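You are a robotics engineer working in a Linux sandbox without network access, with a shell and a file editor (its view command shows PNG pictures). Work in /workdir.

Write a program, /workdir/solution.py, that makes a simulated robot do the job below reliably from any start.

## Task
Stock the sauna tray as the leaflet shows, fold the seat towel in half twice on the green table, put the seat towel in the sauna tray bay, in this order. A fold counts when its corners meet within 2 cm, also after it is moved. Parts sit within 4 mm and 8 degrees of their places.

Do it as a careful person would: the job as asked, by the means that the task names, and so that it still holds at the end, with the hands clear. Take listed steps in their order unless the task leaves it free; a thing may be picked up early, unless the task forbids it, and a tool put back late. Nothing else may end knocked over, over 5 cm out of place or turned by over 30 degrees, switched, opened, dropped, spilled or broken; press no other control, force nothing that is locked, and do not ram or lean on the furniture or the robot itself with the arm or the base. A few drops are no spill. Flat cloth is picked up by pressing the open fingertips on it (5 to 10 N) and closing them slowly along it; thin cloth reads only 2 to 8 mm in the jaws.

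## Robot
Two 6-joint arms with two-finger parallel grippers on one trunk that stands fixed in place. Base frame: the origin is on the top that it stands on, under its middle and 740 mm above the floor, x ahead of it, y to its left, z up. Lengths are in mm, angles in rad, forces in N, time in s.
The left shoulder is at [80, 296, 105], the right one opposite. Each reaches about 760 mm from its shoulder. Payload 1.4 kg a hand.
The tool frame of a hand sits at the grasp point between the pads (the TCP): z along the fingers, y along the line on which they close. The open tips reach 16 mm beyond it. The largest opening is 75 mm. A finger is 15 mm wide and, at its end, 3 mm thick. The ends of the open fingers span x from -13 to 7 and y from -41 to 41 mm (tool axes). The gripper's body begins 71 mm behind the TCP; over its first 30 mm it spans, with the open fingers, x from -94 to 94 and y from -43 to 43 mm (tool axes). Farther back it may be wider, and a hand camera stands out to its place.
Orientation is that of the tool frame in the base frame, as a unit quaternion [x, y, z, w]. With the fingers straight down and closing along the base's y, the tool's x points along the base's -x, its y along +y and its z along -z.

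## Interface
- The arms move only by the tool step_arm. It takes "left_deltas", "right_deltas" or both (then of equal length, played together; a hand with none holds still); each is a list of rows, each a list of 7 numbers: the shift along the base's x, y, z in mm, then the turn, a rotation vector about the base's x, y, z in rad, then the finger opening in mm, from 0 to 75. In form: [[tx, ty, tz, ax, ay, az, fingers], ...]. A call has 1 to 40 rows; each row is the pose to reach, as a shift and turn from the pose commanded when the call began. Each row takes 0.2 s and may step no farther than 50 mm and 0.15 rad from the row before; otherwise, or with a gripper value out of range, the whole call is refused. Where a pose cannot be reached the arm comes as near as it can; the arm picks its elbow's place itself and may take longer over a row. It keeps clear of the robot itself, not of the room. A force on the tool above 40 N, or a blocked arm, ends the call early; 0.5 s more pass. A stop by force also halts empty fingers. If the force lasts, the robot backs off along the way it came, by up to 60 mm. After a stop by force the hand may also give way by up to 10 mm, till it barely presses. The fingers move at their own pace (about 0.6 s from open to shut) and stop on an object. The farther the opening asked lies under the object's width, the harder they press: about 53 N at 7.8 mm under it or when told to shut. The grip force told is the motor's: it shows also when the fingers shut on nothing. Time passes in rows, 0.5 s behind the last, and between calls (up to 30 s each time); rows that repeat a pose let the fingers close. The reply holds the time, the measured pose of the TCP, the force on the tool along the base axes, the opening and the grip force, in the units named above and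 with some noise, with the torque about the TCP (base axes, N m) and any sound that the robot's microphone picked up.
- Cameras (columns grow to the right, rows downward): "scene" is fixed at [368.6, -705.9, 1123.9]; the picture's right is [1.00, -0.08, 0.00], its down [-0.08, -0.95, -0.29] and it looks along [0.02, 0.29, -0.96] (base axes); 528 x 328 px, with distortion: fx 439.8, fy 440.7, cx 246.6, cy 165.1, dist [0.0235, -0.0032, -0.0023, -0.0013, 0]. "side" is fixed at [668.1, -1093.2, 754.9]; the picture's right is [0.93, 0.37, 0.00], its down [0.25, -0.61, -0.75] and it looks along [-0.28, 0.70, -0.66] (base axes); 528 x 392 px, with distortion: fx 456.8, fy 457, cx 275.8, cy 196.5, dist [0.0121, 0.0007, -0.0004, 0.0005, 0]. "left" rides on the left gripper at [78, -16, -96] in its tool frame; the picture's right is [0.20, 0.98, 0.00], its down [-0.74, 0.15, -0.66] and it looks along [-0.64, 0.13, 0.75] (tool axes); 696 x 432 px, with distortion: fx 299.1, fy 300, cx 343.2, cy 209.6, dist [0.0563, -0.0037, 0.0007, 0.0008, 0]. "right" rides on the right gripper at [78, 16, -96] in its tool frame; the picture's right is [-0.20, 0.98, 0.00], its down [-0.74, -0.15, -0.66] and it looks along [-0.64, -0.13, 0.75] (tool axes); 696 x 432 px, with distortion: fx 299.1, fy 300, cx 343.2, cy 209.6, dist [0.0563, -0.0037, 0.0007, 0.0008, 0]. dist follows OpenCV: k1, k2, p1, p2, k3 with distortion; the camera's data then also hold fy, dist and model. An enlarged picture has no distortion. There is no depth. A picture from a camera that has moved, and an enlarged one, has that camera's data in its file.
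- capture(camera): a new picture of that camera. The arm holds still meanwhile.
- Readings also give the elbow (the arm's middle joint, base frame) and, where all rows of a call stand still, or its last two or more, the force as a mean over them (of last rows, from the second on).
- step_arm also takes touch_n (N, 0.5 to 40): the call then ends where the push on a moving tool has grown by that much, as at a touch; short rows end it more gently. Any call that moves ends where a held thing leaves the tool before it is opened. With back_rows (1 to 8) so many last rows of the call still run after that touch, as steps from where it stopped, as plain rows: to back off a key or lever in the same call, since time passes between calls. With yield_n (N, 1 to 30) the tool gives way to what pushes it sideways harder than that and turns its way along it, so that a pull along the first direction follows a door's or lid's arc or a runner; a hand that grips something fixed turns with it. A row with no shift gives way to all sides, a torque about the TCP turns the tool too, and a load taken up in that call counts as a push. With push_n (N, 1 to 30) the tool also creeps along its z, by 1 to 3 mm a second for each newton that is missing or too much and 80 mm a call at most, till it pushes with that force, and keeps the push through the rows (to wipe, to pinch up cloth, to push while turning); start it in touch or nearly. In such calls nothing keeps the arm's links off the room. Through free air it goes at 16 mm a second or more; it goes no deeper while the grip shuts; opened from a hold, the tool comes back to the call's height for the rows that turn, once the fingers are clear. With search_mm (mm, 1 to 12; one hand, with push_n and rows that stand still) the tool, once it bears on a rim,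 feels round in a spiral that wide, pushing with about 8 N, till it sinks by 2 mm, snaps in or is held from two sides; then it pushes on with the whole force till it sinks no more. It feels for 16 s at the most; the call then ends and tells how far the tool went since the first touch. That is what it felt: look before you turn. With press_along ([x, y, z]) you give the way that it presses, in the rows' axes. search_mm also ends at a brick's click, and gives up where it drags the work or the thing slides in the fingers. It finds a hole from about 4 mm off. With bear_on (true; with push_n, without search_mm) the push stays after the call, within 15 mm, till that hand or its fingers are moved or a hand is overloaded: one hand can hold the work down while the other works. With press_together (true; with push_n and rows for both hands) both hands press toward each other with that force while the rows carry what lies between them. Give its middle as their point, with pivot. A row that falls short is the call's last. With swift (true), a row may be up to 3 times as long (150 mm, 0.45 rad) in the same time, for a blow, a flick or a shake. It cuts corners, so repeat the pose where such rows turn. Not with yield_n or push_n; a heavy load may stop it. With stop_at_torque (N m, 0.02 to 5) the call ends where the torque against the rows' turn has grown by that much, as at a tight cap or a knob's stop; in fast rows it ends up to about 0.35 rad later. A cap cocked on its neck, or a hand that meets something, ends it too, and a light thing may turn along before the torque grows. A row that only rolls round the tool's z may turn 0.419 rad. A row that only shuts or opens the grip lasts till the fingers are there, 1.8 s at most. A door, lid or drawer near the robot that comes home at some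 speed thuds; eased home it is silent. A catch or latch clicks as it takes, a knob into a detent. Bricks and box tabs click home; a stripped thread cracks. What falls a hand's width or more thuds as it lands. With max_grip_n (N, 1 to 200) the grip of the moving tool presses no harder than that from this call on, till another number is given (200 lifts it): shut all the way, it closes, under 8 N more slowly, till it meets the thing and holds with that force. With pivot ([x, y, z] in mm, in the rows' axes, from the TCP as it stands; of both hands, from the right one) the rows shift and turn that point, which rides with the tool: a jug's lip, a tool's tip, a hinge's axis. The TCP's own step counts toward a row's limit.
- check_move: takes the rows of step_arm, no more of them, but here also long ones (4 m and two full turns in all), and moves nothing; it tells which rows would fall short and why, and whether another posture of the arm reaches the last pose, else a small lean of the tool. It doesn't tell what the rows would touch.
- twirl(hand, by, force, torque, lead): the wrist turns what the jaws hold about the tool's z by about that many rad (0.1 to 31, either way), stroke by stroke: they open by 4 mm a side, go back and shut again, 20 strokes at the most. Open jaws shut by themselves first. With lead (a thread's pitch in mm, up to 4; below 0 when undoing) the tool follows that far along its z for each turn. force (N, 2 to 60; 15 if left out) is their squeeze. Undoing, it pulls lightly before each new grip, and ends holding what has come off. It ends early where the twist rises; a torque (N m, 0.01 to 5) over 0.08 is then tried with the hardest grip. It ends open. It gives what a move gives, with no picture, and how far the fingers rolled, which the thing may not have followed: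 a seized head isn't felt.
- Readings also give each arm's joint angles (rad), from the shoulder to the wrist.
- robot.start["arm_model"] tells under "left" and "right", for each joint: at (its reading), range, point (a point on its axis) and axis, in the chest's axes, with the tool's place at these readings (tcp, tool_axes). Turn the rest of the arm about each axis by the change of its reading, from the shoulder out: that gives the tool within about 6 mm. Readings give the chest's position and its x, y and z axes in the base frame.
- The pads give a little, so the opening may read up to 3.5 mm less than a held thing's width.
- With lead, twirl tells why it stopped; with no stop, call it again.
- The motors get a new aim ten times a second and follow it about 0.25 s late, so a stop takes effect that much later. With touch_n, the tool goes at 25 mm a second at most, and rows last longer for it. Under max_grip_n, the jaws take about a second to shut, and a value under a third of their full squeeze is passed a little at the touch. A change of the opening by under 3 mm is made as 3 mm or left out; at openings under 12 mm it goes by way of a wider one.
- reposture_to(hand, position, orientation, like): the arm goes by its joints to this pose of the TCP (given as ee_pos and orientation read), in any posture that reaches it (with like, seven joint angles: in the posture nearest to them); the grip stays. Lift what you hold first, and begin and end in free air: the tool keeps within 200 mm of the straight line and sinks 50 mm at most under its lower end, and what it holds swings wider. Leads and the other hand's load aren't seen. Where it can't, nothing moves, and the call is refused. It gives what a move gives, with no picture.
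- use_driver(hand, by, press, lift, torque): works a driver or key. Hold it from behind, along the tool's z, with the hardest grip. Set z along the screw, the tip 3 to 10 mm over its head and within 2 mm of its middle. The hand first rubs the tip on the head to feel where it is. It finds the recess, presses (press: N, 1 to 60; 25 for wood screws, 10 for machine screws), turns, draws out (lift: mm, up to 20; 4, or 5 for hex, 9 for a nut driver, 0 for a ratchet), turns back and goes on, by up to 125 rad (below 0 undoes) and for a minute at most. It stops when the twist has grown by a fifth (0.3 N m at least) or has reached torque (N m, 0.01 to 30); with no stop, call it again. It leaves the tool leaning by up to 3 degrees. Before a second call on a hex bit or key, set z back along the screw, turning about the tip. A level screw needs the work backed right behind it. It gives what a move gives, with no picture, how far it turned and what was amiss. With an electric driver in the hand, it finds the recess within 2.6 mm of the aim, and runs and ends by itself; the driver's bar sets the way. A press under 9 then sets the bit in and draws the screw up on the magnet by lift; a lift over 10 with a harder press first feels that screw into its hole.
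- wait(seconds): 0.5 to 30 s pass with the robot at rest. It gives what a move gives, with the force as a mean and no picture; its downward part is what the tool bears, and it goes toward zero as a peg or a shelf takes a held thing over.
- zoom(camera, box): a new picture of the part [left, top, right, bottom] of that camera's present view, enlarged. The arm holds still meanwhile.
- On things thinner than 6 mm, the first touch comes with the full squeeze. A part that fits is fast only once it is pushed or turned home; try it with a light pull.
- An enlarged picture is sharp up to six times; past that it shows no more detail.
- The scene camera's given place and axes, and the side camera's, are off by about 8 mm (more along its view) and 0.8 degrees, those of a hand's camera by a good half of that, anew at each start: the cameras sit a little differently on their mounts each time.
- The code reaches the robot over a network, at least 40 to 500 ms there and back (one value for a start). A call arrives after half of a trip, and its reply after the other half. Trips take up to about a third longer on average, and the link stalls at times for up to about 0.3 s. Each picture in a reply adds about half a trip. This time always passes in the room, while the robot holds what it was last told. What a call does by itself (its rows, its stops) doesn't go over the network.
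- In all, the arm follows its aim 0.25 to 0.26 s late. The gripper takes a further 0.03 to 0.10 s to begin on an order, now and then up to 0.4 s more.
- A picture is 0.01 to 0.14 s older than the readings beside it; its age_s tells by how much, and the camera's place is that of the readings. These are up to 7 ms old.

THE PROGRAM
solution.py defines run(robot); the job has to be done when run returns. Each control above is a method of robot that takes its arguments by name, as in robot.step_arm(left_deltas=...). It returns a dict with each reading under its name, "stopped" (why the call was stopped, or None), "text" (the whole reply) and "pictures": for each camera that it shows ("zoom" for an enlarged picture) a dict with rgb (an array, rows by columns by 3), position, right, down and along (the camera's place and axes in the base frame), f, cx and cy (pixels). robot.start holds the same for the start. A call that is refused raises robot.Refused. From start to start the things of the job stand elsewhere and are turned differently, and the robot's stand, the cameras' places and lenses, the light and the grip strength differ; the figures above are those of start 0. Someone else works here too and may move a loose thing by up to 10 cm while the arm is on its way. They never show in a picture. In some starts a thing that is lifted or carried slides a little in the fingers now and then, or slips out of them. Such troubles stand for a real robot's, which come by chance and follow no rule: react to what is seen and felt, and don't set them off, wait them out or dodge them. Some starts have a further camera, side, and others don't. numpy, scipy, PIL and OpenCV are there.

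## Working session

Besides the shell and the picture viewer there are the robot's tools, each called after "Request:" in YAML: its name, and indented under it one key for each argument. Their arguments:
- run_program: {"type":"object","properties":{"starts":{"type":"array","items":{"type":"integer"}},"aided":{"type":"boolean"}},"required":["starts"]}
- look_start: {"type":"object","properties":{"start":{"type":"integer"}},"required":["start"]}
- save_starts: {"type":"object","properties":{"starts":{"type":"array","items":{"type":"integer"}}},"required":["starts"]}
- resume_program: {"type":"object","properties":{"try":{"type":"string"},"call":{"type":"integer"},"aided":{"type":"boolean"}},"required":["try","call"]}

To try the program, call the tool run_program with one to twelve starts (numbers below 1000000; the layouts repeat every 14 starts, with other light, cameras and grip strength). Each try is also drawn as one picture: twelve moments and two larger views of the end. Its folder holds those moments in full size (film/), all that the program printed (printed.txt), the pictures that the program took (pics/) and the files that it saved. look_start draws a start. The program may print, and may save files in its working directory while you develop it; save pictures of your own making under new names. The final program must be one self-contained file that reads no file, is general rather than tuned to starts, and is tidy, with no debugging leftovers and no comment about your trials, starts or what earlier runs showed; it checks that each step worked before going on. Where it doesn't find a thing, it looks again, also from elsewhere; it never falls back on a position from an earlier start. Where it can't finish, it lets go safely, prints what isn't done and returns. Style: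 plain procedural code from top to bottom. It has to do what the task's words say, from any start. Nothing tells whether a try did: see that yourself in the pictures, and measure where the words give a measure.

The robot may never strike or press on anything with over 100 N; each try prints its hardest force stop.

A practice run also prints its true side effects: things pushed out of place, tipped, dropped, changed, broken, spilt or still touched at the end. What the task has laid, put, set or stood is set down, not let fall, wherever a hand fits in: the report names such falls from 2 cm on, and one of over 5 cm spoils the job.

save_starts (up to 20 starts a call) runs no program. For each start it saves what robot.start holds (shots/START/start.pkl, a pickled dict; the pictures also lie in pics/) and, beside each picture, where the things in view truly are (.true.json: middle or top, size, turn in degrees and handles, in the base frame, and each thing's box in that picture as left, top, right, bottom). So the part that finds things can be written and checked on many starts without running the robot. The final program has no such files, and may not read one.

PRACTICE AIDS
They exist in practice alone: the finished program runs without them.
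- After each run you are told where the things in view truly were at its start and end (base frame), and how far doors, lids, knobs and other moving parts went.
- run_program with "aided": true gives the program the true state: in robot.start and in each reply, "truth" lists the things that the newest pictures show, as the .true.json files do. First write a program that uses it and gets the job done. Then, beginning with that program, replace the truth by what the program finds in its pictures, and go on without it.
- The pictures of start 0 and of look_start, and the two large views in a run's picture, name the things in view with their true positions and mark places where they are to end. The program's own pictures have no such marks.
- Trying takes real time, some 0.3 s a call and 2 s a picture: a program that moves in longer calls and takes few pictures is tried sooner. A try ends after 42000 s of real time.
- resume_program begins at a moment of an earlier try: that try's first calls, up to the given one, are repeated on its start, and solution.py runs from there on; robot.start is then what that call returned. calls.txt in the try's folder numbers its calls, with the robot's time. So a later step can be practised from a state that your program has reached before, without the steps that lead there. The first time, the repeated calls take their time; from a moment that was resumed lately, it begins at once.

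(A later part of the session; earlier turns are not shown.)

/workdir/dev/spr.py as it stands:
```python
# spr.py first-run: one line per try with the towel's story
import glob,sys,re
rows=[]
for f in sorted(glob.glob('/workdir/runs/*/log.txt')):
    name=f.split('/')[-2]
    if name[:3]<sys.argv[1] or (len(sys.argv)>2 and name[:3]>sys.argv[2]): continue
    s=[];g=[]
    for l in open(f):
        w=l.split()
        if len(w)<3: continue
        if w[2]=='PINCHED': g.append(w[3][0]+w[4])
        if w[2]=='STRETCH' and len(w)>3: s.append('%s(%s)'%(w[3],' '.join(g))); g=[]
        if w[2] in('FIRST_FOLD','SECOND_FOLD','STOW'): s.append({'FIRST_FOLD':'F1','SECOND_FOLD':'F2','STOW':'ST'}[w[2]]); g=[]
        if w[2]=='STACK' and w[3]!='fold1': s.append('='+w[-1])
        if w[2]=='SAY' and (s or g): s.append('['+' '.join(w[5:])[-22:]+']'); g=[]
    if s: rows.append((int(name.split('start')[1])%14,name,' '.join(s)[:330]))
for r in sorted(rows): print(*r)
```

```bash
cd /workdir && cat dev/src/90_cloth.py
```

```text
# ---------------------------------------------------------------- seeing the towel

TOWEL_SIDES, TOWEL_THICKNESS = np.array([335.0, 390.0]), 5.0


def towel_outline(job, views, layers=1):
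    """The outline that all the views allow the towel, anticlockwise: rows 2 mm apart of x, y, z and if it is a true edge."""
    origin, size, maps = np.array([-150, -750]), (950, 1150), []
    for view in views:
        mask, blind = towel_mask(job, view)
        masks = 255 * np.dstack([mask | blind, blind, cv2.dilate(blind, np.ones((9, 9)), borderValue=1)])
        for height in (0.3, layers + 0.3):
            plane = view.lens @ (inv(view.pose) @ shift(*origin, height * TOWEL_THICKNESS))[:3, [0, 1, 3]]
            maps.append(cv2.warpPerspective(masks, plane, size, flags=cv2.WARP_INVERSE_MAP | cv2.INTER_LINEAR, borderValue=(255,) * 3) > 127)
    possible, blind, doubtful = np.moveaxis(np.all(maps, 0), 2, 0)
    outlines = cv2.findContours(np.uint8(patches(possible & ~blind, 3) > 0), cv2.RETR_EXTERNAL, cv2.CHAIN_APPROX_NONE)[0]
    cells = max(outlines, key=cv2.contourArea, default=np.zeros((0, 1, 2)))[::-1, 0]
    if len(cells) < 80:
        raise Trouble("the towel is not to be seen")
    rows = np.c_[cv2.blur(np.float32(cells), (1, 3)) + origin, np.full(len(cells), layers * TOWEL_THICKNESS), ~doubtful[cells[:, 1], cells[:, 0]]]
    along = np.r_[0, np.cumsum(norm(np.diff(rows[:, :2], axis=0), axis=1))]
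    return np.stack([np.interp(np.arange(0, along[-1], 2), along, column) for column in rows.T], 1)


def corner_at(edge, index):
    """The corner near a point of the outline: its place, its two edges' directions, and how far each runs straight."""
    lines, runs = [], []
    for way in (-1, 1):
        rows = edge[(index + way * np.arange(6, 110)) % len(edge)]
        dx, dy, x, y = cv2.fitLine(np.float32(rows[:20, :2]), cv2.DIST_HUBER, 0, 0.01, 0.01)[:, 0]
        start, direction = np.array([x, y, rows[0, 2]]), np.array([dx, dy, 0]) * np.sign((rows[19] - rows[0])[:2] @ [dx, dy])
        off = norm(np.cross(rows[:, :3] - start, direction), axis=1)
        lines.append((start, direction))
        runs.append(12 + 2 * np.cumprod((off < 3 + 0.2 * np.arange(len(rows))) & (rows[:, 3] > 0.5)).sum())
    (a, along_a), (b, along_b) = lines
    point = a + along_a * np.linalg.lstsq(np.c_[along_a, -along_b], b - a, rcond=None)[0][0]
    inward = unit(np.cross([0, 0, 1], edge[(index + 14) % len(edge), :3] - edge[index - 14, :3]))
    square = abs(along_a @ along_b) < 0.35 and norm(point - edge[index, :3]) < 12 and min(runs) > 35
    return SimpleNamespace(point=point if square else edge[index, :3], index=index, square=square, runs=np.array(runs),
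                           layers=round(point[2] / TOWEL_THICKNESS), edges=np.array([along_a, along_b]),
                           inward=unit(along_a + along_b) if square else inward,
                           merit=square - 2 * abs(along_a @ along_b) + min(*runs, 80) / 80)


def farthest(edge, direction):
    """The corner that sticks out most in a direction."""
    return corner_at(edge, np.where(edge[:, 3] > 0.5, edge[:, :3] @ direction, -np.inf).argmax())


def tips_of(edge):
    """The corners of the outline, the most like a corner of the towel's own first."""
    back, ahead = unit(edge[:, :3] - np.roll(edge, 12, 0)[:, :3]), unit(np.roll(edge, -12, 0)[:, :3] - edge[:, :3])
    bend = np.arctan2(np.cross(back, ahead)[:, 2], (back * ahead).sum(1)) * (edge[:, 3] > 0.5)
    peaks = np.flatnonzero((bend > 0.7) & (bend == np.max([np.roll(bend, k) for k in range(-15, 16)], 0)))
    return sorted((corner_at(edge, index) for index in peaks), key=lambda tip: -tip.merit)


# ---------------------------------------------------------------- handling cloth

YAW_PLAY = np.array([0, 0.15, -0.15, 0.3, -0.3])
# The least opening that the shut fingers read with so many sheets of the towel between them.
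LEAST_GAP = {1: 1.0, 2: 3.0, 4: 8.3}


def within_reach(job, hand, poses, leans=np.arange(0, 1.8, 0.02)):
    """Joint readings for the poses, each tipped outward as far as it takes to reach it."""
    places = poses[..., None, :3, 3]
    outward = shift(*np.moveaxis(places, -1, 0)) @ turn(2, heading(places - arm_foot(hand)))
    q = joints_for(job, hand, outward @ turn(1, -leans) @ inv(outward) @ poses[..., None, :, :])
    first = np.minimum(joint_room(q, 4), 0.08).argmax(-1)
    return np.take_along_axis(q, first[..., None, None], -2)[..., 0, :]


def both_hands(stops):
    """Stops that are given for the left hand, with their mirror image for the right."""
    return {hand: np.array(stops, float) * [1, -side, 1, -side, 1] for hand, side in SIDE.items()}


def overlook(job, hand, points):
    """Take a hand's camera to where it sees as many of the points as it can, from as steeply above as it can."""
    near = np.clip(0.7 * norm(np.ptp(points, axis=0)), 220, 380)
    postures = viewpoints(job, hand, points.mean(0), near, near + 240, points)
    score = outlook(true_links(job, hand, postures)[3] @ mount(job, hand), points) - 0.03 * abs(postures - joints_now(job, hand)).sum(1)
    travel(job, hand, postures[(score + job.rng.uniform(0, 0.05, len(score))).argmax()], 14)


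def roomiest(job, xs, ys, yaws, stops, enough):
    """Of these frames on the table, one near the middle in which the hands have enough room at their stops.

    A stop gives x, y, z, heading, tilt and sway.
    """
    places, room = grid(xs, ys, yaws), enough
    frames = shift(places[:, 0], places[:, 1], 0) @ turn(2, places[:, 2])
    for hand in SIDE:
        for *point, yaw, tilt, sway in stops[hand]:
            q = within_reach(job, hand, frames @ tool_at(point, yaw, tilt) @ turn(0, sway), np.arange(0, 0.3, 0.03))
            room = np.minimum(room, own_clearance(job, hand, q, 30, solids_but(job))[0])
    return frames[(room - abs(places - places.mean(0)) @ [0.1, 0.1, 30]).argmax()]


def press_down(job, hand, pose, opening):
    """Bring the open fingers down to about this pose, till they press on what lies there."""
    follow(job, {hand: straight(job, hand, shift(0, 0, 32) @ pose, shift(0, 0, 14) @ pose)}, 10, {hand: opening})
    settle(job, hand, shift(0, 0, 14) @ pose, 1.5, 2)
    for rows in (8, 4, 4, 4):
        height = tool_now(job, hand)[2, 3]
        set_fingers(job, hand, [opening] * rows, **PRESS)
        if height - tool_now(job, hand)[2, 3] < 1.5:
            break


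def feel_table(job, hand, places):
    """Touch the table at one of the places that the hand's camera shows to be bare, and correct the arm's height by that."""
    overlook(job, hand, places)
    view = look(job, hand)
    note_room(job, view)
    bare = sample(cv2.blur(np.float32(likeness(view, "table") > 0.6) * (1 - view.hidden), (41, 41)), project(view, places)[:, None])[:, 0]
    poses = tool_at(places + [0, 0, TIP_LENGTH], heading(places - arm_foot(hand)), 0)
    above = joints_for(job, hand, shift(0, 0, 45) @ poses)
    best = (300 * bare + np.minimum(clearance(job, hand, above, 14, solids_but(job)), 40) - 0.1 * norm(places - places.mean(0), axis=1)).argmax()
    travel(job, hand, above[best])
    press_down(job, hand, poses[best], 14)
    job.arms[hand].errors[8] -= np.clip(tool_now(job, hand)[2, 3] - TIP_LENGTH, -9, 9)
    follow(job, {hand: straight(job, hand, shift(0, 0, 70) @ poses[best])})


def prepare_desk(job):
    """Look round the table in front of the robot, learn the left arm's errors, and choose where to work.

    The towel is spread on the desk, and folded on the bench; the x of both frames points away from the robot.
    """
    overlook(job, "right", places_round((300, 120), 150, 150))
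    note_room(job, look(job, "right"))
    calibrate_left(job, np.array([330, -150, 0]))
    job.wall_foot = job.wall_foot[::4]
    feel_table(job, "left", places_round((200, 70), 120, 20))
    job.towel = None
    place_frames(job)


def place_frames(job):
    job.desk = roomiest(job, np.arange(130, 171, 10), np.arange(-160, -79, 10), [0.1, 0.2, 0.3],
                        {"left": [(70, 150, 16, -2.5, 0, 0), (310, 170, 40, -1.05, 0.3, 0)],
                         "right": [(70, -150, 16, -1.4, 0, 0), (310, -170, 40, 1.05, 0.3, 0)]}, 15)
    job.bench = roomiest(job, np.arange(80, 161, 8), np.arange(-160, -79, 8), np.arange(-0.55, -0.24, 0.05),
                         {"left": [(24, 26, 34, -0.93, 0.35, -0.16), (24, 177, 23, -2.3, 0.47, -0.36),
                                   (315, 190, 45, -0.55, 0.38, 0.3), (305, 207, 111, -0.55, 0.38, 0.3)],
                          "right": [(-20, 22, 64, 1.57, 0.1, 0.1), (55, 23, 40, 1.57, 0.2, 0.27), (325, 35, 40, 1.57, 0.2, -0.07)]}, 30)


def holds_cloth(job, hand, sheets=1):
    return LEAST_GAP[sheets] < gap(job, hand) < 35 and job.arms[hand].opening == 0


def glide(job, goals, step=22):
    """Move along straight lines through each hand's poses, if there is room."""
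    paths, bodies = {}, {hand: np.vstack(body_now(job, hand))[None] for hand in SIDE}
    for hand, poses in goals.items():
        corners = [tool_now(job, hand), *poses]
        paths[hand] = within_reach(job, hand, np.vstack([blend(a, b, 8) for a, b in zip(corners, corners[1:])]))
        room, bodies[hand] = own_clearance(job, hand, paths[hand], gap(job, hand), solids_but(job))
        room = np.minimum(room, (bodies[hand][..., 2] - bodies[hand][..., 3]).min(-1))
        if room.min() < min(room[0], 0) - 3:
            raise Trouble(f"no room for the {hand} arm to move the towel")
    between = apart(bodies["left"], bodies["right"])
    if between.min() < -ARM_GAP:
        raise Trouble("the arms would meet")
    follow(job, paths, step)


def draw(job, goals, step=22):
    """Glide with the cloth in the fingers."""
    glide(job, goals, step)
    if not all(holds_cloth(job, hand, job.arms[hand].sheets) for hand in goals):
        raise Trouble("the towel slipped out of the fingers")


def sweep(job, ways, step=22):
    """Take the cloth through each hand's stops: x, y, z, heading and tilt in the desk's frame."""
    draw(job, {hand: job.desk @ tool_at(stops[:, :3], *stops[:, 3:].T) for hand, stops in ways.items()}, step)


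def plan_pinches(job, hand, tip, yaws, depth, further=0, pleat=0):
    """Ways to pinch the cloth so deep inside a tip of its outline, the best first; the first headings are liked best.

    The inner fingertip pins the cloth. The outer one runs along the table and scoops the edge up against it,
    for which the hand leans more as the fingers close. The pin may lie further along the closing line, or up on a pleat.
    """
    pressed = 2.7 * tip.layers + pleat
    openings = np.r_[np.linspace(min(depth + further + 20, 75), 13 + tip.layers, 7 + 2 * tip.layers), 2.5 * tip.layers][:, None]
    sway = np.minimum(pressed / openings, 0.16 * tip.layers + pleat / 40)
    rank, tilt = grid(np.arange(len(yaws)), np.arange(0, 0.81, 0.1)).T
    pins = tool_at((tip.point + depth * tip.inward) * [1, 1, 0], np.take(yaws, rank.astype(int)), tilt)
    side = np.sign(pins[:, :3, 1] @ tip.inward)
    poses = shift(0, 0, pressed + 7 * np.sin(tilt)) @ pins @ shift(0, side * further, 0) @ turn(0, -side * sway)
    poses = poses @ shift(0, -side * openings / 2, -TIP_LENGTH)
    q = joints_for(job, hand, shift(0, 0, [[8], [45], [8]]) @ poses[[0, 0, -1]])
    room = np.min([clearance(job, hand, postures, opening, solids_but(job))
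                   for postures, opening in zip(q, [openings[0, 0], 75, openings[-1, 0]])], 0)
    score = np.where(room > 0, np.minimum(room, 6) - 8 * tilt - 0.7 * rank, -np.inf)
    if not np.isfinite(score.max()):
        raise Trouble(f"the {hand} hand has no room to pinch the towel")
    order = best_few(score, len(score))
    return [SimpleNamespace(hand=hand, tip=tip, yaw=yaws[int(rank[i])], poses=poses[:, i], openings=openings[:, 0], score=score[i])
            for i in order[np.sort(np.unique(rank[order], return_index=True)[1])]]


def across(direction):
    """Headings at which the fingers close about along a direction, the truest first."""
    return heading(direction) + grid([0, -0.35, 0.35, -0.7, 0.7], [-np.pi / 2, np.pi / 2]).sum(1)


def pinch(job, plan):
    """Press the open fingertips on the cloth and close them along it.

    The plan gains the grip: the pose in which the shut fingers stand on the cloth as it lay.
    """
    hand, start = plan.hand, plan.poses[0]
    press_down(job, hand, start, plan.openings[0])
    plan.grip = shift(*(tool_now(job, hand) - start)[:2, 3], 0) @ plan.poses[-1]
    play(job, {hand: reachable(job, hand, plan.poses[:-1] @ inv(start) @ tool_now(job, hand))}, {hand: plan.openings[:-1]}, **PRESS)
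    play(job, {hand: reachable(job, hand, plan.poses[[-1] * 3] @ inv(plan.poses[-2]) @ tool_now(job, hand))}, {hand: 0}, max_grip_n=200)
    if job.reading[hand + "_grasp_force"] < 32:
        for force in (40, 200):
            set_fingers(job, hand, [0], max_grip_n=force)


def let_down(job, inwards):
    """Open the fingers outward, clear of the lower layers, so that the corners fall flat; then lift the hands off."""
    openings, poses = np.linspace(14, 44, 4), {}
    for hand, inward in inwards.items():
        tool = tool_now(job, hand)
        way = -np.sign(inward @ tool[:3, 1]) * tool[:3, 1]
        poses[hand] = shift(*np.outer(way * [1, 1, -1] + [0, 0, 0.15], (openings - 4) / 2)) @ tool
    play(job, {hand: within_reach(job, hand, path) for hand, path in poses.items()}, dict.fromkeys(inwards, openings))
    glide(job, {hand: [shift(0, 0, 45) @ path[-1] @ shift(0, 0, -20)] for hand, path in poses.items()}, 14)


def release(job, hand):
    """Lower any cloth in the fingers to the table, open them and lift them off."""
    tool = tool_now(job, hand)
    if holds_cloth(job, hand) and tool[2, 3] > 45:
        with suppress(Trouble):
            glide(job, {hand: [tool_at([*tool[:2, 3], 32 + ground(job, tool[:3, 3])], heading(tool[:3, 1]) - np.pi / 2, 0)]}, 14)
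    if job.arms[hand].opening < 20:
        set_fingers(job, hand, [20, 30, 40])
    if tool_now(job, hand)[2, 3] < 80:
        follow(job, {hand: within_reach(job, hand, shift(0, 0, np.arange(0, 76, 15)) @ tool_now(job, hand))}, 15)


def towel_outlines(job, layers=1):
    """Outlines of the towel by the scene camera, then with one hand's camera added after the other, then by these alone."""
    for hand in SIDE:
        park(job, hand)
    views = [view_towel(job)]
    for hand in ("right", "left"):
        edge = towel_outline(job, views, layers)
        yield edge
        overlook(job, hand, edge[::20, :3] + 20 * unit(edge[::20, :3] - edge[:, :3].mean(0)))
        views.append(look(job, hand))
        note_room(job, views[-1])
        park(job, hand)
    yield towel_outline(job, views, layers)
    yield towel_outline(job, views[1:], layers)


def nearby_tip(job, hand, tip, layers):
    """A tip of the towel as the camera of a hand that stands close to it sees it."""
    edge = towel_outline(job, [look(job, hand)], layers)
    away = norm(edge[:, :3] - tip.point, axis=1)
    closer = corner_at(edge, np.where((edge[:, 3] > 0.5) & (away < 55), edge[:, :3] @ tip.inward + 0.25 * away, np.inf).argmin())
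    if away[closer.index] > 45:
        raise Trouble("the towel is no longer where it was")
    return closer if closer.square or not tip.square or edge[away < 25, 3].all() else tip


def closer_look(job, hand, tip, yaw):
    """Take a hand, from above, to where it could pinch a tip of the towel. Gives the tip as its camera sees it from there."""
    if not holds_cloth(job, OTHER[hand]):
        park(job, OTHER[hand])
    way = within_reach(job, hand, shift(0, 0, [45, 60, 75, 90, 105]) @ plan_pinches(job, hand, tip, yaw + YAW_PLAY, 33)[0].poses[0])
    room = clearance(job, hand, way, 75, solids_but(job))
    way = way[:np.cumprod(room > min(room[0], 15) - 1).sum()]
    travel(job, hand, way[-1], 75)
    follow(job, {hand: np.vstack([joints_now(job, hand), way[::-1]])})
    return nearby_tip(job, hand, tip, tip.layers)


def feel_pleat(job, plan, depth):
    """Press on the outer fingertip, then on the inner one. Gives how much higher the cloth bears that than flat cloth would."""
    heights = []
    for pleat in (9, -2.7):
        press_down(job, plan.hand, plan_pinches(job, plan.hand, plan.tip, plan.yaw + YAW_PLAY, depth, 0, pleat)[0].poses[0], plan.openings[0])
        heights.append(apply(tool_now(job, plan.hand), grid([0], plan.openings[0] * np.array([-0.5, 0.5]), [TIP_LENGTH]))[:, 2].min())
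    return np.clip(heights[1] - heights[0] - 2, 0, 9)


def take_tip(job, hand, tip, yaw, sheets=1, crumpled=False):
    """Pinch the towel by a tip of its outline, till so many sheets are felt in the fingers. Gives the plan that worked."""
    for depth in np.array([26, 33, 40]) + 5 * tip.layers:
        tip = closer_look(job, hand, tip, yaw)
        plan = plan_pinches(job, hand, tip, yaw + YAW_PLAY, depth, 21 * (sheets > 1))[0]
        if crumpled:
            plan = plan_pinches(job, hand, tip, plan.yaw + YAW_PLAY, depth, 0, feel_pleat(job, plan, depth))[0]
        pinch(job, plan)
        if holds_cloth(job, hand, sheets):
            job.arms[hand].sheets = sheets
            return plan
        release(job, hand)
    raise Trouble("the fingers missed the towel")
```

```bash
cd /workdir && cat dev/src/95_folding.py dev/src/99_run.py
```

```text
# ---------------------------------------------------------------- folding the towel

MIRROR_X, MIRROR_Y = np.diag([-1.0, 1, 1, 1]), np.diag([1.0, -1, 1, 1])
PACKET = TOWEL_SIDES / 2
# Round the second fold, the inner layer gains twice this on the outer one; the first fold shares that out to both its ends.
GAIN = 13.5


def take_edge(job, corners, yaws):
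    """Pinch a corner with each hand in turn, at headings that are given in the edge's frame, and better the corners by the closer looks.

    On a short edge the left hand leans back to make room. Gives the edge's frame and the grips in it.
    """
    ahead = heading(edge_frame(corners)[:3, 0])
    plans = {"left": take_tip(job, "left", corners["left"], ahead + yaws["left"])}
    if span(corners) < 250:
        draw(job, {"left": [shift(0, 0, 5) @ turning("left", plans["left"].grip, 0.25, 0.5)]}, 10)
    plans["right"] = take_tip(job, "right", corners["right"], ahead + yaws["right"], corners["right"].layers)
    corners.update({hand: plan.tip for hand, plan in plans.items()})
    frame = edge_frame(corners)
    return frame, {hand: inv(frame) @ plan.grip for hand, plan in plans.items()}


def widened(grips, more):
    return {hand: shift(0, -SIDE[hand] * more / 2, 0) @ grip for hand, grip in grips.items()}


def move_edge(job, grips, frames, step=22):
    draw(job, {hand: frames @ grip for hand, grip in grips.items()}, step)


def sight_corners(job, frame, end, corners, layers):
    """Better the corners at an end of the frame by what each hand's own camera sees."""
    for hand in SIDE:
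        corner = corners_of(towel_outline(job, [look(job, hand)], layers), frame, end)[hand]
        if corner.square:
            corners[hand] = corner


def turning(hand, grip, share, tilt):
    """The grip turned a share of the way to facing the other hand, and tipped by tilt or more, both about the fingertips."""
    tips, tilt = grip @ shift(0, 0, TIP_LENGTH), np.maximum(tilt + np.arcsin(grip[2, 0]), 0)
    yaw = share * (SIDE[hand] * np.pi / 2 - heading(-grip[:3, 0]))
    return shift(*tips[:3, 3]) @ turn(2, yaw) @ shift(*-tips[:3, 3]) @ tips @ turn(1, -tilt) @ shift(0, 0, -TIP_LENGTH)


def first_fold(job, corners):
    """Hang the towel by its short edge, lay its lower half across the bench, and bring the edge back over it."""
    picked, grips = take_edge(job, corners, {"left": -2.5, "right": -1.4})
    grips = widened({**grips, "left": turning("left", grips["left"], 0, 0.2)}, 4)
    start, lower = job.bench @ shift(PACKET[0] - 15, 16, 0) @ turn(2, np.pi / 2 - 0.06), {}
    move_edge(job, grips, picked @ shift([20, 40, 30], 0, [90, 220, 400]))
    move_edge(job, grips, blend(picked @ shift(30, 0, 400), start @ shift(-110, -40, 400), 3)[1:], 16)
    move_edge(job, grips, start @ shift([-80, 40, 210], [-35, 0, 0], [360, 335, 190]), 16)
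    sight_corners(job, start, -1, lower, 1)
    move_edge(job, grips, start @ shift([60], 0, [80]), 16)
    sight_corners(job, start, -1, lower, 1)
    if len(lower) < 2 or abs(span(lower) - TOWEL_SIDES[0]) > 22:
        raise Trouble("the towel's lower corners do not lie flat")
    grips = widened({**grips, "left": turning("left", grips["left"], 0, 0.35)}, np.clip(span(lower) - span(corners), -16, 6))
    end = edge_frame(lower) @ shift(1.5, -GAIN, 3 * TOWEL_THICKNESS) @ turn(2, -0.025)
    move_edge(job, grips, end @ shift([30, 0], 0, [30, 13]), 10)
    move_edge(job, grips, end[None], 5)
    let_down(job, {hand: start[:3, :3] @ [1, SIDE[hand], 0] for hand in SIDE})


def swayed(grip, angle):
    return grip @ shift(0, 0, TIP_LENGTH) @ turn(0, angle) @ shift(0, 0, -TIP_LENGTH)


def stroke_out(job, hand, outward):
    """Open the fingers outward, and stroke the packet's upturned edge flat with the inner one, as far as there is room."""
    lengths = np.linspace(5, 55, 11)
    openings, drops = np.interp(lengths, [0, 20, 35, 55], [4, 44, 44, 26]), np.interp(lengths, [20, 30], [0, -6])
    path = within_reach(job, hand, shift(*np.outer(outward[:2], lengths), drops) @ tool_now(job, hand))
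    count = max(np.cumprod(own_clearance(job, hand, path, 40, solids_but(job))[0] > 3).sum(), 3)
    play(job, {hand: path[:count]}, {hand: openings[:count]})
    glide(job, {hand: [shift(0, 0, 50) @ tool_now(job, hand)]}, 14)


def lower_corner(job, end):
    """A frame that stands about at the strip's far right corner, shifted to where the right hand's camera sees that."""
    view = look(job, "right")
    points = apply(inv(end), unproject(view, np.argwhere(towel_mask(job, view)[0])[:, ::-1], 1.6 * TOWEL_THICKNESS))[:, :2]
    points = points[norm(points, axis=1) < 40]
    return end @ shift(*points[(points @ [1, -0.5]).argmax()], 0)


def second_fold(job, near, far):
    """Turn the near half of the strip over onto the far half; the hands turn with the corners, to their own mirror image.

    The right hand's fingers close along the strip, so that its two layers go round the fold without slack.
    That hand draws the last stretch alone, to the lower corner as its own camera then sees it.
    """
    picked, grips = take_edge(job, near, {"left": -2.45, "right": np.pi / 2})
    grips, beside = widened(grips, -6), shift(-5, span(near) / 2 - 9, 0)
    end = shift(*far["right"].point[:2], 0) @ turn(2, heading(far["right"].point - near["right"].point))
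    arc = np.array([[0.28, 0.66, 1], [0, 0, 0], [0.24, 0.62, 0.77]])
    turned = {"left": turning("left", grips["left"], np.array([0.35, 0.65, 1]), np.array([0.5, 0.55, 0.6])),
              "right": swayed(grips["right"], [-0.1, -0.25, -0.25])}
    rising = {hand: shift(*arc * (PACKET[0] - grip[0, 3])) @ turned[hand] for hand, grip in grips.items()}
    draw(job, {hand: [*picked @ poses, end @ beside @ MIRROR_X @ poses[1] @ MIRROR_Y] for hand, poses in rising.items()}, 16)
    grips = {"left": turning("left", grips["left"], 0, 0.38), "right": turned["right"][-1]}
    grips = {hand: MIRROR_X @ grip @ MIRROR_Y for hand, grip in grips.items()}
    move_edge(job, grips, end @ beside @ shift([-62, -42], 0, [68, 48]), 14)
    end = lower_corner(job, end)
    move_edge(job, grips, end @ beside @ shift([-24, -18], 0, [34, 23]), 6)
    let_down(job, {"left": end[:3, :3] @ [-1, -1, 0]})
    for _ in range(3):
        end = lower_corner(job, end)
        move_edge(job, {"right": grips["right"]}, end @ beside @ shift([0], 0, 23), 4)
    stroke_out(job, "right", end[:3, 0])


def inspect_fold(job):
    """The near and far corners of the folded towel, if they make a rectangle of the right size."""
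    for edge in towel_outlines(job, 2 * job.folds):
        near, far = corners_of(edge, job.bench, -1), corners_of(edge, job.bench, 1)
        sides = np.array([[norm(far[hand].point - near[hand].point) for hand in SIDE], [span(near), span(far)]])
        if abs(sides.T - TOWEL_SIDES / [job.folds, 2]).max() < 24:
            return near, far
    job.folds = 0
    raise Trouble("the fold is not even")


def fold_towel(job):
    """Make the folds that the towel still lacks. Gives the corner at which its own corners meet."""
    if job.folds == 0:
        first_fold(job, spread(job))
        job.folds = 1
    if job.folds == 1:
        second_fold(job, *inspect_fold(job))
        job.folds = 2
    return inspect_fold(job)[1]["right"]


def check_bay(job):
    """See that the towel covers as much of the bay as it should when folded, and leaves the walls free."""
    view = look(job, "scene", around(TRAY, job.tray, 40))
    cloth = np.float32(view.colour[..., 1] - view.colour[..., 0] > -0.42)
    floor = grid(*np.outer(BAY_SIZE, np.linspace(-0.49, 0.49, 40)), [20]) + [*BAY_MIDDLE, 0]
    rim = edge_rectangle(*BAY_MIDDLE, TRAY_SIZE[2], *np.add(BAY_SIZE, 4), 5)[:, :3]
    covered = sample(cloth, project(view, apply(job.tray, floor))).mean()
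    overhung = sample(cv2.erode(cloth, np.ones((7, 7))), project(view, apply(job.tray, rim[rim[:, 1] > -50]))).mean()
    if not 0.8 < covered * np.prod(BAY_SIZE) / PACKET.prod() < 1.5 or overhung > 0.15:
        raise Trouble("the towel does not lie squarely in the bay")


def pat(job, hand):
    """Press flat the corner that a hand has just let down."""
    above = tool_now(job, hand)
    press_down(job, hand, shift(0, 0, -62) @ above, 14)
    glide(job, {hand: [above]})


def stow(job, corner):
    """Scoop up the corner where the folded towel's layers end, and draw it over the bay's wall to its opposite corner."""
    check_tray(job)
    plan = take_tip(job, "right", corner, heading(corner.inward) - 0.75 * np.pi, 4)
    picked = shift(*plan.tip.point[:2], 0) @ turn(2, heading(plan.tip.inward) - 0.75 * np.pi)
    place = job.tray @ shift(*BAY_MIDDLE + PACKET * [0.5, -0.5] - [14, 2], TRAY_FLOOR)
    grip = inv(picked) @ plan.grip
    move_edge(job, {"right": grip}, picked @ shift([0], -10, 30), 8)
    grip = tool_at((grip @ shift(0, 0, TIP_LENGTH))[:3, 3] * [1, 1, 0], heading(-grip[:3, 0]), 0.3) @ shift(0, 0, -TIP_LENGTH)
    move_edge(job, {"right": grip}, np.array([picked @ shift(40, -40, 110), *place @ shift([-150, -50], [160, 48], [130, 70])]), 14)
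    move_edge(job, {"right": grip}, place @ shift([0], 0, 4 * TOWEL_THICKNESS), 8)
    let_down(job, {"right": place[:3, 1]})
    pat(job, "right")
    park(job, "right")
    check_bay(job)


# ---------------------------------------------------------------- the job

def prepare(job):
    """Clear the scene camera's view, find everything, and learn the right arm's errors."""
    for hand in SIDE:
        find_mount(job, hand)
    if tool_now(job, "right")[1, 3] > -450:
        rise(job, "right")
    follow(job, {"right": np.array([joints_now(job, "right"), PARKED["right"]])})
    survey(job)
    shift_world(job, calibrate(job) @ inv(job.tray))


def finish_towel(job):
    """Fold the towel and lay it in the bay, going on from however it lies."""
    free_hands(job)
    stow(job, fold_towel(job))


def persist(job, step, tries):
    """Do a step, and begin it again when it goes wrong."""
    for _ in range(tries - 1):
        try:
            return step(job)
        except SETBACKS as trouble:
            print(f"Trying again: {trouble}.")
    step(job)


def give_up(job, trouble):
    """Put down what the hands hold, take them out of the way, and tell what is left to do."""
    with suppress(*SETBACKS):
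        if job.load:
            lower(job, "right", shift(0, 0, -load_pose(job)[2, 3] - 30) @ tool_now(job, "right"))
            let_go(job, job.load.width + PICK_PLAY)
        free_hands(job)
    undone = [f"the {name} is not stocked" for name in PARTS if name not in job.stocked]
    undone += ["the towel is not folded twice"] * (job.folds < 2) + ["the towel is not laid in the bay"]
    print(f"Stopped because {trouble}. Not done: {'; '.join(undone)}.")


def run(robot):
    job = begin(robot)
    try:
        persist(job, prepare, 3)
        for name in PARTS:
            stock(job, name)
        persist(job, prepare_desk, 3)
        persist(job, finish_towel, 10)
        print("The tray is stocked, and the folded towel lies in its bay.")
    except SETBACKS as trouble:
        give_up(job, trouble)
```

```bash
cd /workdir && awk '$1>640' runs/082_start173/log.txt | cut -c1-190 | head -120; cd dev && python lay.py 8 082_start173
```

```text
641 t1018   step r 4 d -0.7 0.3 38.1 at 244 -457 82 F -1 -0 -2 gap 37.4 52.3  
642 t1018   held 642 honey bottle moved 0.0 0.0 0.0 | -0.0 0.0 -0.0 err 1.2 -2.5 0.0
642 t1018 INSERT
643 t1022   step r 10 d 131.6 -137.2 63.4 at 373 -594 146 F 0 0 -1 gap 37.4 52.2  
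644 t1022   held 644 honey bottle moved 0.0 0.0 0.0 | -0.0 0.0 -0.0 err 2.1 -4.1 1.5
645 t1027   step r 13 d -0.3 -5.0 -43.3 at 374 -600 103 F 0 0 -1 gap 37.4 52.3 {'touch_n': 7} 
646 t1027  tray -1.4 -1.1 2.2 foot 0.3 5.8 12.9 tilt 11.6 1.4 14.9
647 t1030   step r 8 d -1.9 -0.8 -21.9 at 373 -600 83 F 1 -0 -0 gap 37.4 52.3 {'touch_n': 7} 
648 t1033   step r 12 d 2.5 2.8 -7.9 at 377 -597 73 F 1 -0 -2 gap 37.4 52.5 {'touch_n': 22} 
649 t1035   step r 4 d 0.1 -0.1 -7.0 at 376 -598 67 F 0 -1 0 gap 37.4 53.0 {'touch_n': 7} 
649 t1035 TIP honey bottle -0.0 -1.0 depth 23.1 dz -0.0 2 4 -16 F-1|1 3 4 F-0|0 -1 14 F-2|-0 -2 20 F0
649 t1035 LET_GO
650 t1037   step r 2 d 0.0 0.0 0.0 at 377 -598 68 F 0 0 0 gap 53.4 0.1  
651 t1039   step r 6 d -42.5 25.0 34.7 at 335 -575 104 F 1 -1 0 gap 53.4 0.0  
652 t1042   step r 6 d -20.8 -0.1 52.3 at 315 -574 156 F -0 1 0 gap 53.4 0.1  
653 t1042 seated honey bottle 1.55 0.49
653 t1042 STOCK lotion bottle
653 t1042 LOOK_OVER lotion bottle
654 t1044   step r 5 d -11.3 145.0 -9.6 at 303 -430 146 F -0 1 -1 gap 53.4 0.1  
655 t1044   locate 655 right lotion bottle col 0.78 share 0.82 moved -1.7 1.0 -0.2 | 0.1 -0.1 0.8 err 1.3 -3.2 -0.0
655 t1044 PLAN lotion bottle pocket 15 t0 h71 w34
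655 t1044 TAKE
656 t1048   step r 3 d 63.5 40.9 1.7 at 365 -388 147 F -1 1 -1 gap 50.3 0.0  
657 t1048   locate 657 right lotion bottle col 0.78 share 0.87 moved -2.1 0.6 0.1 | -0.0 0.1 -0.4 err -0.5 -2.2 0.0
658 t1051   step r 3 d 0.2 0.0 -29.6 at 366 -388 118 F 1 -0 1 gap 50.3 0.0  
659 t1052   step r 5 d 0.6 -1.1 -46.1 at 366 -389 75 F -0 0 0 gap 50.3 0.1  
660 t1054   step r 1 d 0.3 -0.3 -2.7 at 367 -389 71 F 0 -1 1 gap 50.3 0.0  
661 t1055   step r 3 d 0.0 0.0 0.0 at 366 -388 71 F 1 -1 4 gap 31.2 53.3 {'max_grip_n': 55} 
662 t1057   step r 4 d -0.7 0.2 38.0 at 367 -389 105 F -1 -0 -2 gap 31.2 52.6  
663 t1057   held 663 lotion bottle moved 0.0 0.0 0.0 | -0.0 0.0 -0.0 err -0.3 -1.1 0.5
663 t1057 INSERT
664 t1062   step r 11 d -33.4 -159.5 55.2 at 332 -548 162 F -1 1 -3 gap 31.2 52.8  
665 t1062   held 665 lotion bottle moved 0.0 0.0 0.0 | -0.0 0.0 -0.0 err -0.3 -1.4 2.5
666 t1066   step r 11 d -7.4 -1.4 -45.2 at 324 -550 116 F 2 -1 0 gap 31.2 53.2 {'touch_n': 7} 
667 t1066  tray -1.7 -1.8 1.1 foot 3.2 3.9 12.2 tilt 8.0 -7.2 0.2
668 t1069   step r 10 d -1.5 -0.3 -21.9 at 322 -549 95 F 0 -0 -0 gap 31.2 53.1 {'touch_n': 7} 
669 t1073   step r 12 d 9.4 0.5 -8.5 at 334 -549 87 F -2 1 -2 gap 31.2 53.4 {'touch_n': 22} 
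670 t1074   step r 4 d 0.1 -0.1 -7.0 at 334 -549 81 F 0 -1 0 gap 31.2 52.7 {'touch_n': 7} 
670 t1074 TIP lotion bottle -0.7 -0.7 depth 22.2 dz 0.0 3 2 -14 F0|2 1 7 F-0|1 0 14 F-2|1 0 21 F0
670 t1074 LET_GO
671 t1076   step r 2 d 0.0 0.0 0.0 at 334 -550 80 F -0 0 -1 gap 46.0 0.0  
672 t1078   step r 6 d -1.5 1.3 64.9 at 332 -548 145 F -2 2 -2 gap 46.0 0.0  
673 t1080   step r 2 d 8.1 17.6 34.1 at 340 -529 177 F 1 -1 1 gap 46.0 0.1  
674 t1080 seated lotion bottle 1.64 0.70
674 t1080 PREPARE_DESK
675 t1086   step r 20 d 85.8 243.5 61.4 at 424 -289 239 F 0 -1 -0 gap 14.0 0.1  
676 t1088   step r 9 d -23.0 137.9 40.2 at 402 -151 279 F 1 0 2 gap 14.0 0.0  
678 t1091   step r 3 d 10.5 -12.0 -74.2 at 412 -161 208 F -0 0 0 gap 74.9 0.1  
680 t1095   step r 15 d -185.0 89.7 -52.9 at 228 -70 154 F 1 0 0 gap 74.9 0.1  
682 t1101   step r 20 d 112.7 11.6 132.4 at 339 -60 283 F 1 0 -0 gap 74.9 0.1  
683 t1102   step r 2 d 15.2 -5.3 21.5 at 356 -65 307 F -0 -1 -2 gap 74.9 0.1  
685 t1107   step r 14 d -55.4 -238.7 -54.0 at 301 -305 253 F 0 -1 1 gap 74.9 0.0  
687 t1113   step r 20 d -364.7 -297.3 40.7 at -62 -599 292 F 1 -1 0 gap 74.9 0.1  
688 t1114   step r 4 d -106.6 43.9 39.8 at -170 -558 333 F -0 1 -2 gap 74.9 0.0  
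689 t1117   step l 9 d -31.4 -251.3 128.7 at 266 -5 270 F -1 0 -1 gap 74.9 0.0  
691 t1123   step l 18 d 2.7 -46.8 -53.8 at 269 -56 219 F -0 1 -2 gap 74.9 0.1  
693 t1127   step l 11 d 74.9 -96.0 -39.0 at 345 -151 179 F -0 2 -1 gap 74.9 0.1  
695 t1131   step l 11 d -46.6 103.4 29.6 at 299 -49 208 F 1 -1 1 gap 74.9 0.1  
697 t1137   step l 20 d 23.9 3.5 -87.8 at 322 -44 122 F -2 0 1 gap 74.9 0.0  
698 t1141   step l 14 d 27.0 20.2 40.5 at 349 -25 162 F -1 -0 -0 gap 74.9 0.1  
700 t1145   step l 11 d -149.9 -43.2 93.3 at 197 -70 254 F 0 -0 -0 gap 74.9 0.1  
702 t1148   step l 9 d 60.8 -69.1 -5.4 at 261 -136 251 F -1 3 -1 gap 74.9 0.0  
704 t1153   step l 16 d -95.0 337.0 34.4 at 165 202 284 F 0 -1 1 gap 74.9 0.0  
704 t1153 match True 1.1 0.5 0.5 -2.9 1.8 -0.0 | 8.1 1.3 -0.6 -0.1 -0.2 -0.8
705 t1159   step l 10 d -83.0 -96.7 -4.4 at 84 104 280 F 0 0 1 gap 14.0 0.1  
707 t1163   step l 11 d 113.7 -24.7 -218.3 at 194 78 62 F -2 1 0 gap 14.0 0.1  
708 t1165   step l 4 d 3.1 0.2 -30.5 at 197 78 32 F 0 -0 0 gap 14.0 0.1  
709 t1168   step l 8 d 0.0 0.0 0.0 at 197 78 18 F -0 -1 9 gap 14.0 0.2 {'push_n': 7} 
710 t1169   step l 4 d 0.0 0.0 0.0 at 197 78 18 F 0 -2 7 gap 14.0 0.3 {'push_n': 7} 
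711 t1171   step l 3 d 0.0 1.6 70.2 at 200 79 84 F 0 0 0 gap 14.0 0.0  
711 t1171 PLACE_FRAMES
711 t1171 FREE_HANDS
711 t1171 RELEASE left
712 t1173   step l 3 d 0.0 0.0 0.0 at 200 80 86 F -0 0 -1 gap 39.8 0.0  
712 t1173 RELEASE right
713 t1176   step l 10 d -34.1 120.4 199.6 at 165 197 286 F 1 -1 0 gap 39.8 0.0  
713 t1176 RELEASE left
713 t1176 RELEASE right
714 t1177   step l 1 d 1.0 3.9 -0.9 at 167 203 286 F -0 -0 -1 gap 39.8 0.0  
714 t1177 RELEASE left
714 t1177 RELEASE right
714 t1177 RELEASE left
714 t1177 RELEASE right
714 t1177 FOLD_TOWEL
714 t1177 SPREAD
716 t1177  outline s716 388 TRUE 229 -116 3 | 138 -131 6 | 237 -246 4 | 341 -3 3 open 0.28
716 t1177  corner 149 -125 BLUNT 121 runs [140  64] true#1 err 10.7 6.0 -1.0
716 t1177  corner 245 -247 square 93 runs [ 50 110] true#2 err 7.9 -0.5 1.0
717 t1184   step r 20 d 498.2 197.8 45.9 at 327 -361 382 F 0 -0 1 gap 14.4 0.2  
718 t1186   step r 8 d -87.1 230.2 25.0 at 242 -129 405 F 0 -0 3 gap 14.4 0.1  
720 t1192   step r 20 d -165.0 -485.1 -59.7 at 75 -612 347 F 0 1 -2 gap 14.4 0.0  
721 t1194   step r 8 d -243.7 57.0 -15.3 at -167 -556 328 F 0 -0 1 gap 14.4 0.0  
721 t1194  outline s716 r719 386 TRUE 229 -116 3 | 138 -131 6 | 237 -246 4 | 341 -3 3 open 0.28
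721 t1194  corner 149 -125 BLUNT 120 runs [70 66] true#1 err 10.9 6.3 -1.0
721 t1194  corner 244 -245 square 91 runs [ 50 118] true#2 err 7.4 1.0 1.0
721 t1194  corner 343 -2 square 86 runs [104  72] true#3 err 2.2 0.7 2.0
721 t1194  corner 244 -245 square 91 runs [ 50 118] true#2 err 7.4 1.0 1.0
721 t1194  corner 148 -126 BLUNT 120 runs [132  66] true#1 err 10.0 4.6 -1.0
721 t1194 CHOSE {'left': '343 -2', 'right': '244 -245'}
721 t1194 TAKE_TIP left
722 t1198   step l 12 d 172.5 -201.3 -160.6 at 338 6 124 F -1 1 -0 gap 74.9 0.0  
723 t1201   step l 3 d 1.9 -4.8 -57.7 at 339 -1 68 F 1 -2 0 gap 74.9 0.1  
724 t1201  outline l724 283 TRUE 229 -116 3 | 138 -131 6 | 237 -246 4 | 341 -3 3 open 0.28
724 t1201 CLOSER
724 t1201  corner 343 -8 BLUNT 59 runs [66 56] true#3 err 1.5 -5.0 2.0
725 t1204   step l 8 d 0.7 -0.7 -28.9 at 340 -1 39 F -0 0 -0 gap 51.1 0.1  
726 t1207   step l 8 d 0.0 0.0 0.0 at 340 -2 24 F 3 -0 10 gap 50.7 0.0 {'push_n': 7} 
727 t1209   step l 4 d 0.0 0.0 0.0 at 339 -3 23 F 2 1 10 gap 50.7 0.0 {'push_n': 7} 
728 t1212   step l 10 d -0.0 -1.4 9.9 at 340 -3 30 F -1 1 -0 gap 51.1 0.1  
729 t1213   step l 1 d -0.4 -0.4 3.5 at 340 -4 33 F -0 1 -0 gap 51.1 0.0  
730 t1216   step l 8 d 0.0 0.0 0.0 at 339 -4 21 F 1 2 8 gap 50.7 0.1 {'push_n': 7} 
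731 t1217   step l 4 d 0.0 0.0 0.0 at 339 -4 21 F 1 2 7 gap 50.7 0.0 {'push_n': 7} 
731 t1217 PINCH
732 t1219   step l 6 d 0.0 0.6 14.0 at 341 -2 33 F 0 -1 1 gap 51.1 0.0  
733 t1220   step l 1 d -1.2 -1.1 3.0 at 340 -4 34 F -1 -0 1 gap 51.1 0.1  
734 t1223   step l 8 d 0.0 0.0 0.0 at 338 -5 20 F 2 -0 9 gap 50.7 0.0 {'push_n': 7} 
735 t1225   step l 4 d 0.0 0.0 0.0 at 339 -5 20 F 2 -1 8 gap 50.7 0.0 {'push_n': 7} 
736 t1228   step l 9 d -0.4 -16.9 0.0 at 337 -19 20 F -0 2 5 gap 12.5 0.0 {'push_n': 7} 
737 t1229   step l 3 d -0.2 -5.5 0.9 at 336 -26 20 F -1 4 4 gap 4.7 11.3 {'max_grip_n': 200} 
738 t1230   step l 1 d 0.0 0.0 0.0 at 336 -26 20 F -1 3 6 gap 3.5 53.2 {'max_grip_n': 40} 
```

View /workdir/tmp/m.png

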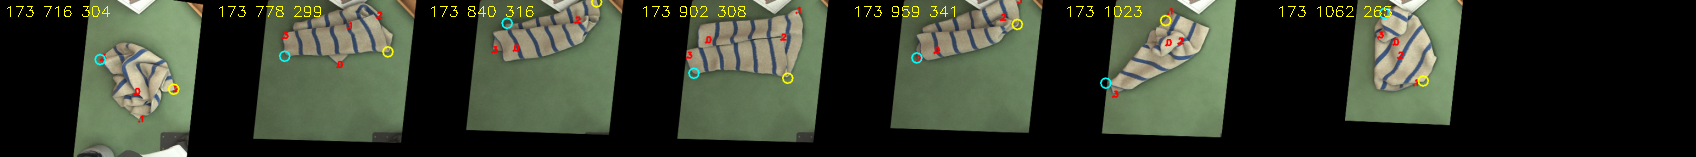

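```bash
cd /workdir && awk '$1>738' runs/082_start173/log.txt | grep -E "CHOSE|SAY|STRETCH|LAY|outline s[0-9]* [0-9]|PLEAT|SPAN" | cut -c1-170; python dev/spr.py 082
```

```text
759 t1271 LAY_OUT
762 t1284 STRETCH
768 t1296 STRETCH 304
778 t1322  outline s778 488 TRUE 317 -85 3 | 446 -120 8 | 481 -217 47 | 414 95 3 open 0.35
783 t1341 CHOSE {'left': '354 89', 'right': '368 -252'}
823 t1421 LAY_OUT
826 t1433 STRETCH
830 t1442 STRETCH 299
840 t1467  outline s840 476 TRUE 372 33 3 | 549 -239 6 | 464 -171 11 | 366 104 10 open 0.32
845 t1487 CHOSE {'left': '462 55', 'right': '533 -242'}
885 t1569 LAY_OUT
887 t1578 STRETCH
892 t1589 STRETCH 316
902 t1614  outline s902 557 TRUE 399 98 3 | 497 -201 3 | 408 -151 12 | 349 161 4 open 0.46
907 t1633 CHOSE {'left': '297 138', 'right': '281 -173'}
941 t1704 LAY_OUT
944 t1716 STRETCH
949 t1727 STRETCH 308
959 t1752  outline s959 457 TRUE 364 43 3 | 531 -233 4 | 473 -176 19 | 336 102 9 open 0.31
964 t1770 CHOSE {'left': '348 102', 'right': '459 -231'}
1005 t1852 LAY_OUT
1007 t1863 STRETCH
1013 t1875 STRETCH 341
1023 t1900  outline s1023 463 TRUE 390 -21 3 | 493 -29 4 | 396 -61 8 | 219 155 8 open 0.29
1028 t1918 CHOSE {'left': '264 178', 'right': '471 -20'}
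1049 t1967 SAY Trying again: the right hand has no room to pinch the towel.
1053 t1982 LAY_OUT
1062 t2007  outline s1062 405 TRUE 392 -73 3 | 258 -140 6 | 349 -88 18 | 416 -21 23 open 0.33
1067 t2026 CHOSE {'left': '496 -44', 'right': '272 -171'}
1110 t2111 LAY_OUT
1113 t2123 STRETCH
1118 t2134 STRETCH 265
1123 t2147 SAY Trying again: the towel would not lie flat.
3 082_start171 327(l4.8 r2.4) F1 F2 =21 ST =19 [towel lies in its bay.]
4 082_start172 315(l3.0 r2.7) F1 F2 =20 ST =26 [towel lies in its bay.]
5 082_start173 304(l3.5 r3.5) 299(l4.7 r5.1) 316(l6.2 r3.5) 308(l4.7 r4.3) 341(l2.7 r5.1) [om to pinch the towel.] 265(l2.3 r3.9) [el would not lie flat.]
7 082_start175 308(l2.9 r2.5) F1 F2 =14 ST =16 [towel lies in its bay.]
9 082_start177 304(l3.0 r2.6) F1 F2 =27 ST =30 [e squarely in the bay.] [wel is not to be seen.] [wel is not to be seen.] [s not laid in the bay.]
12 082_start166 307(l6.0 r2.6) F1 F2 =20 ST =23 [towel lies in its bay.]
13 082_start167 303(l3.1 r2.5) F1 F2 =13 ST =17 [towel lies in its bay.]
```

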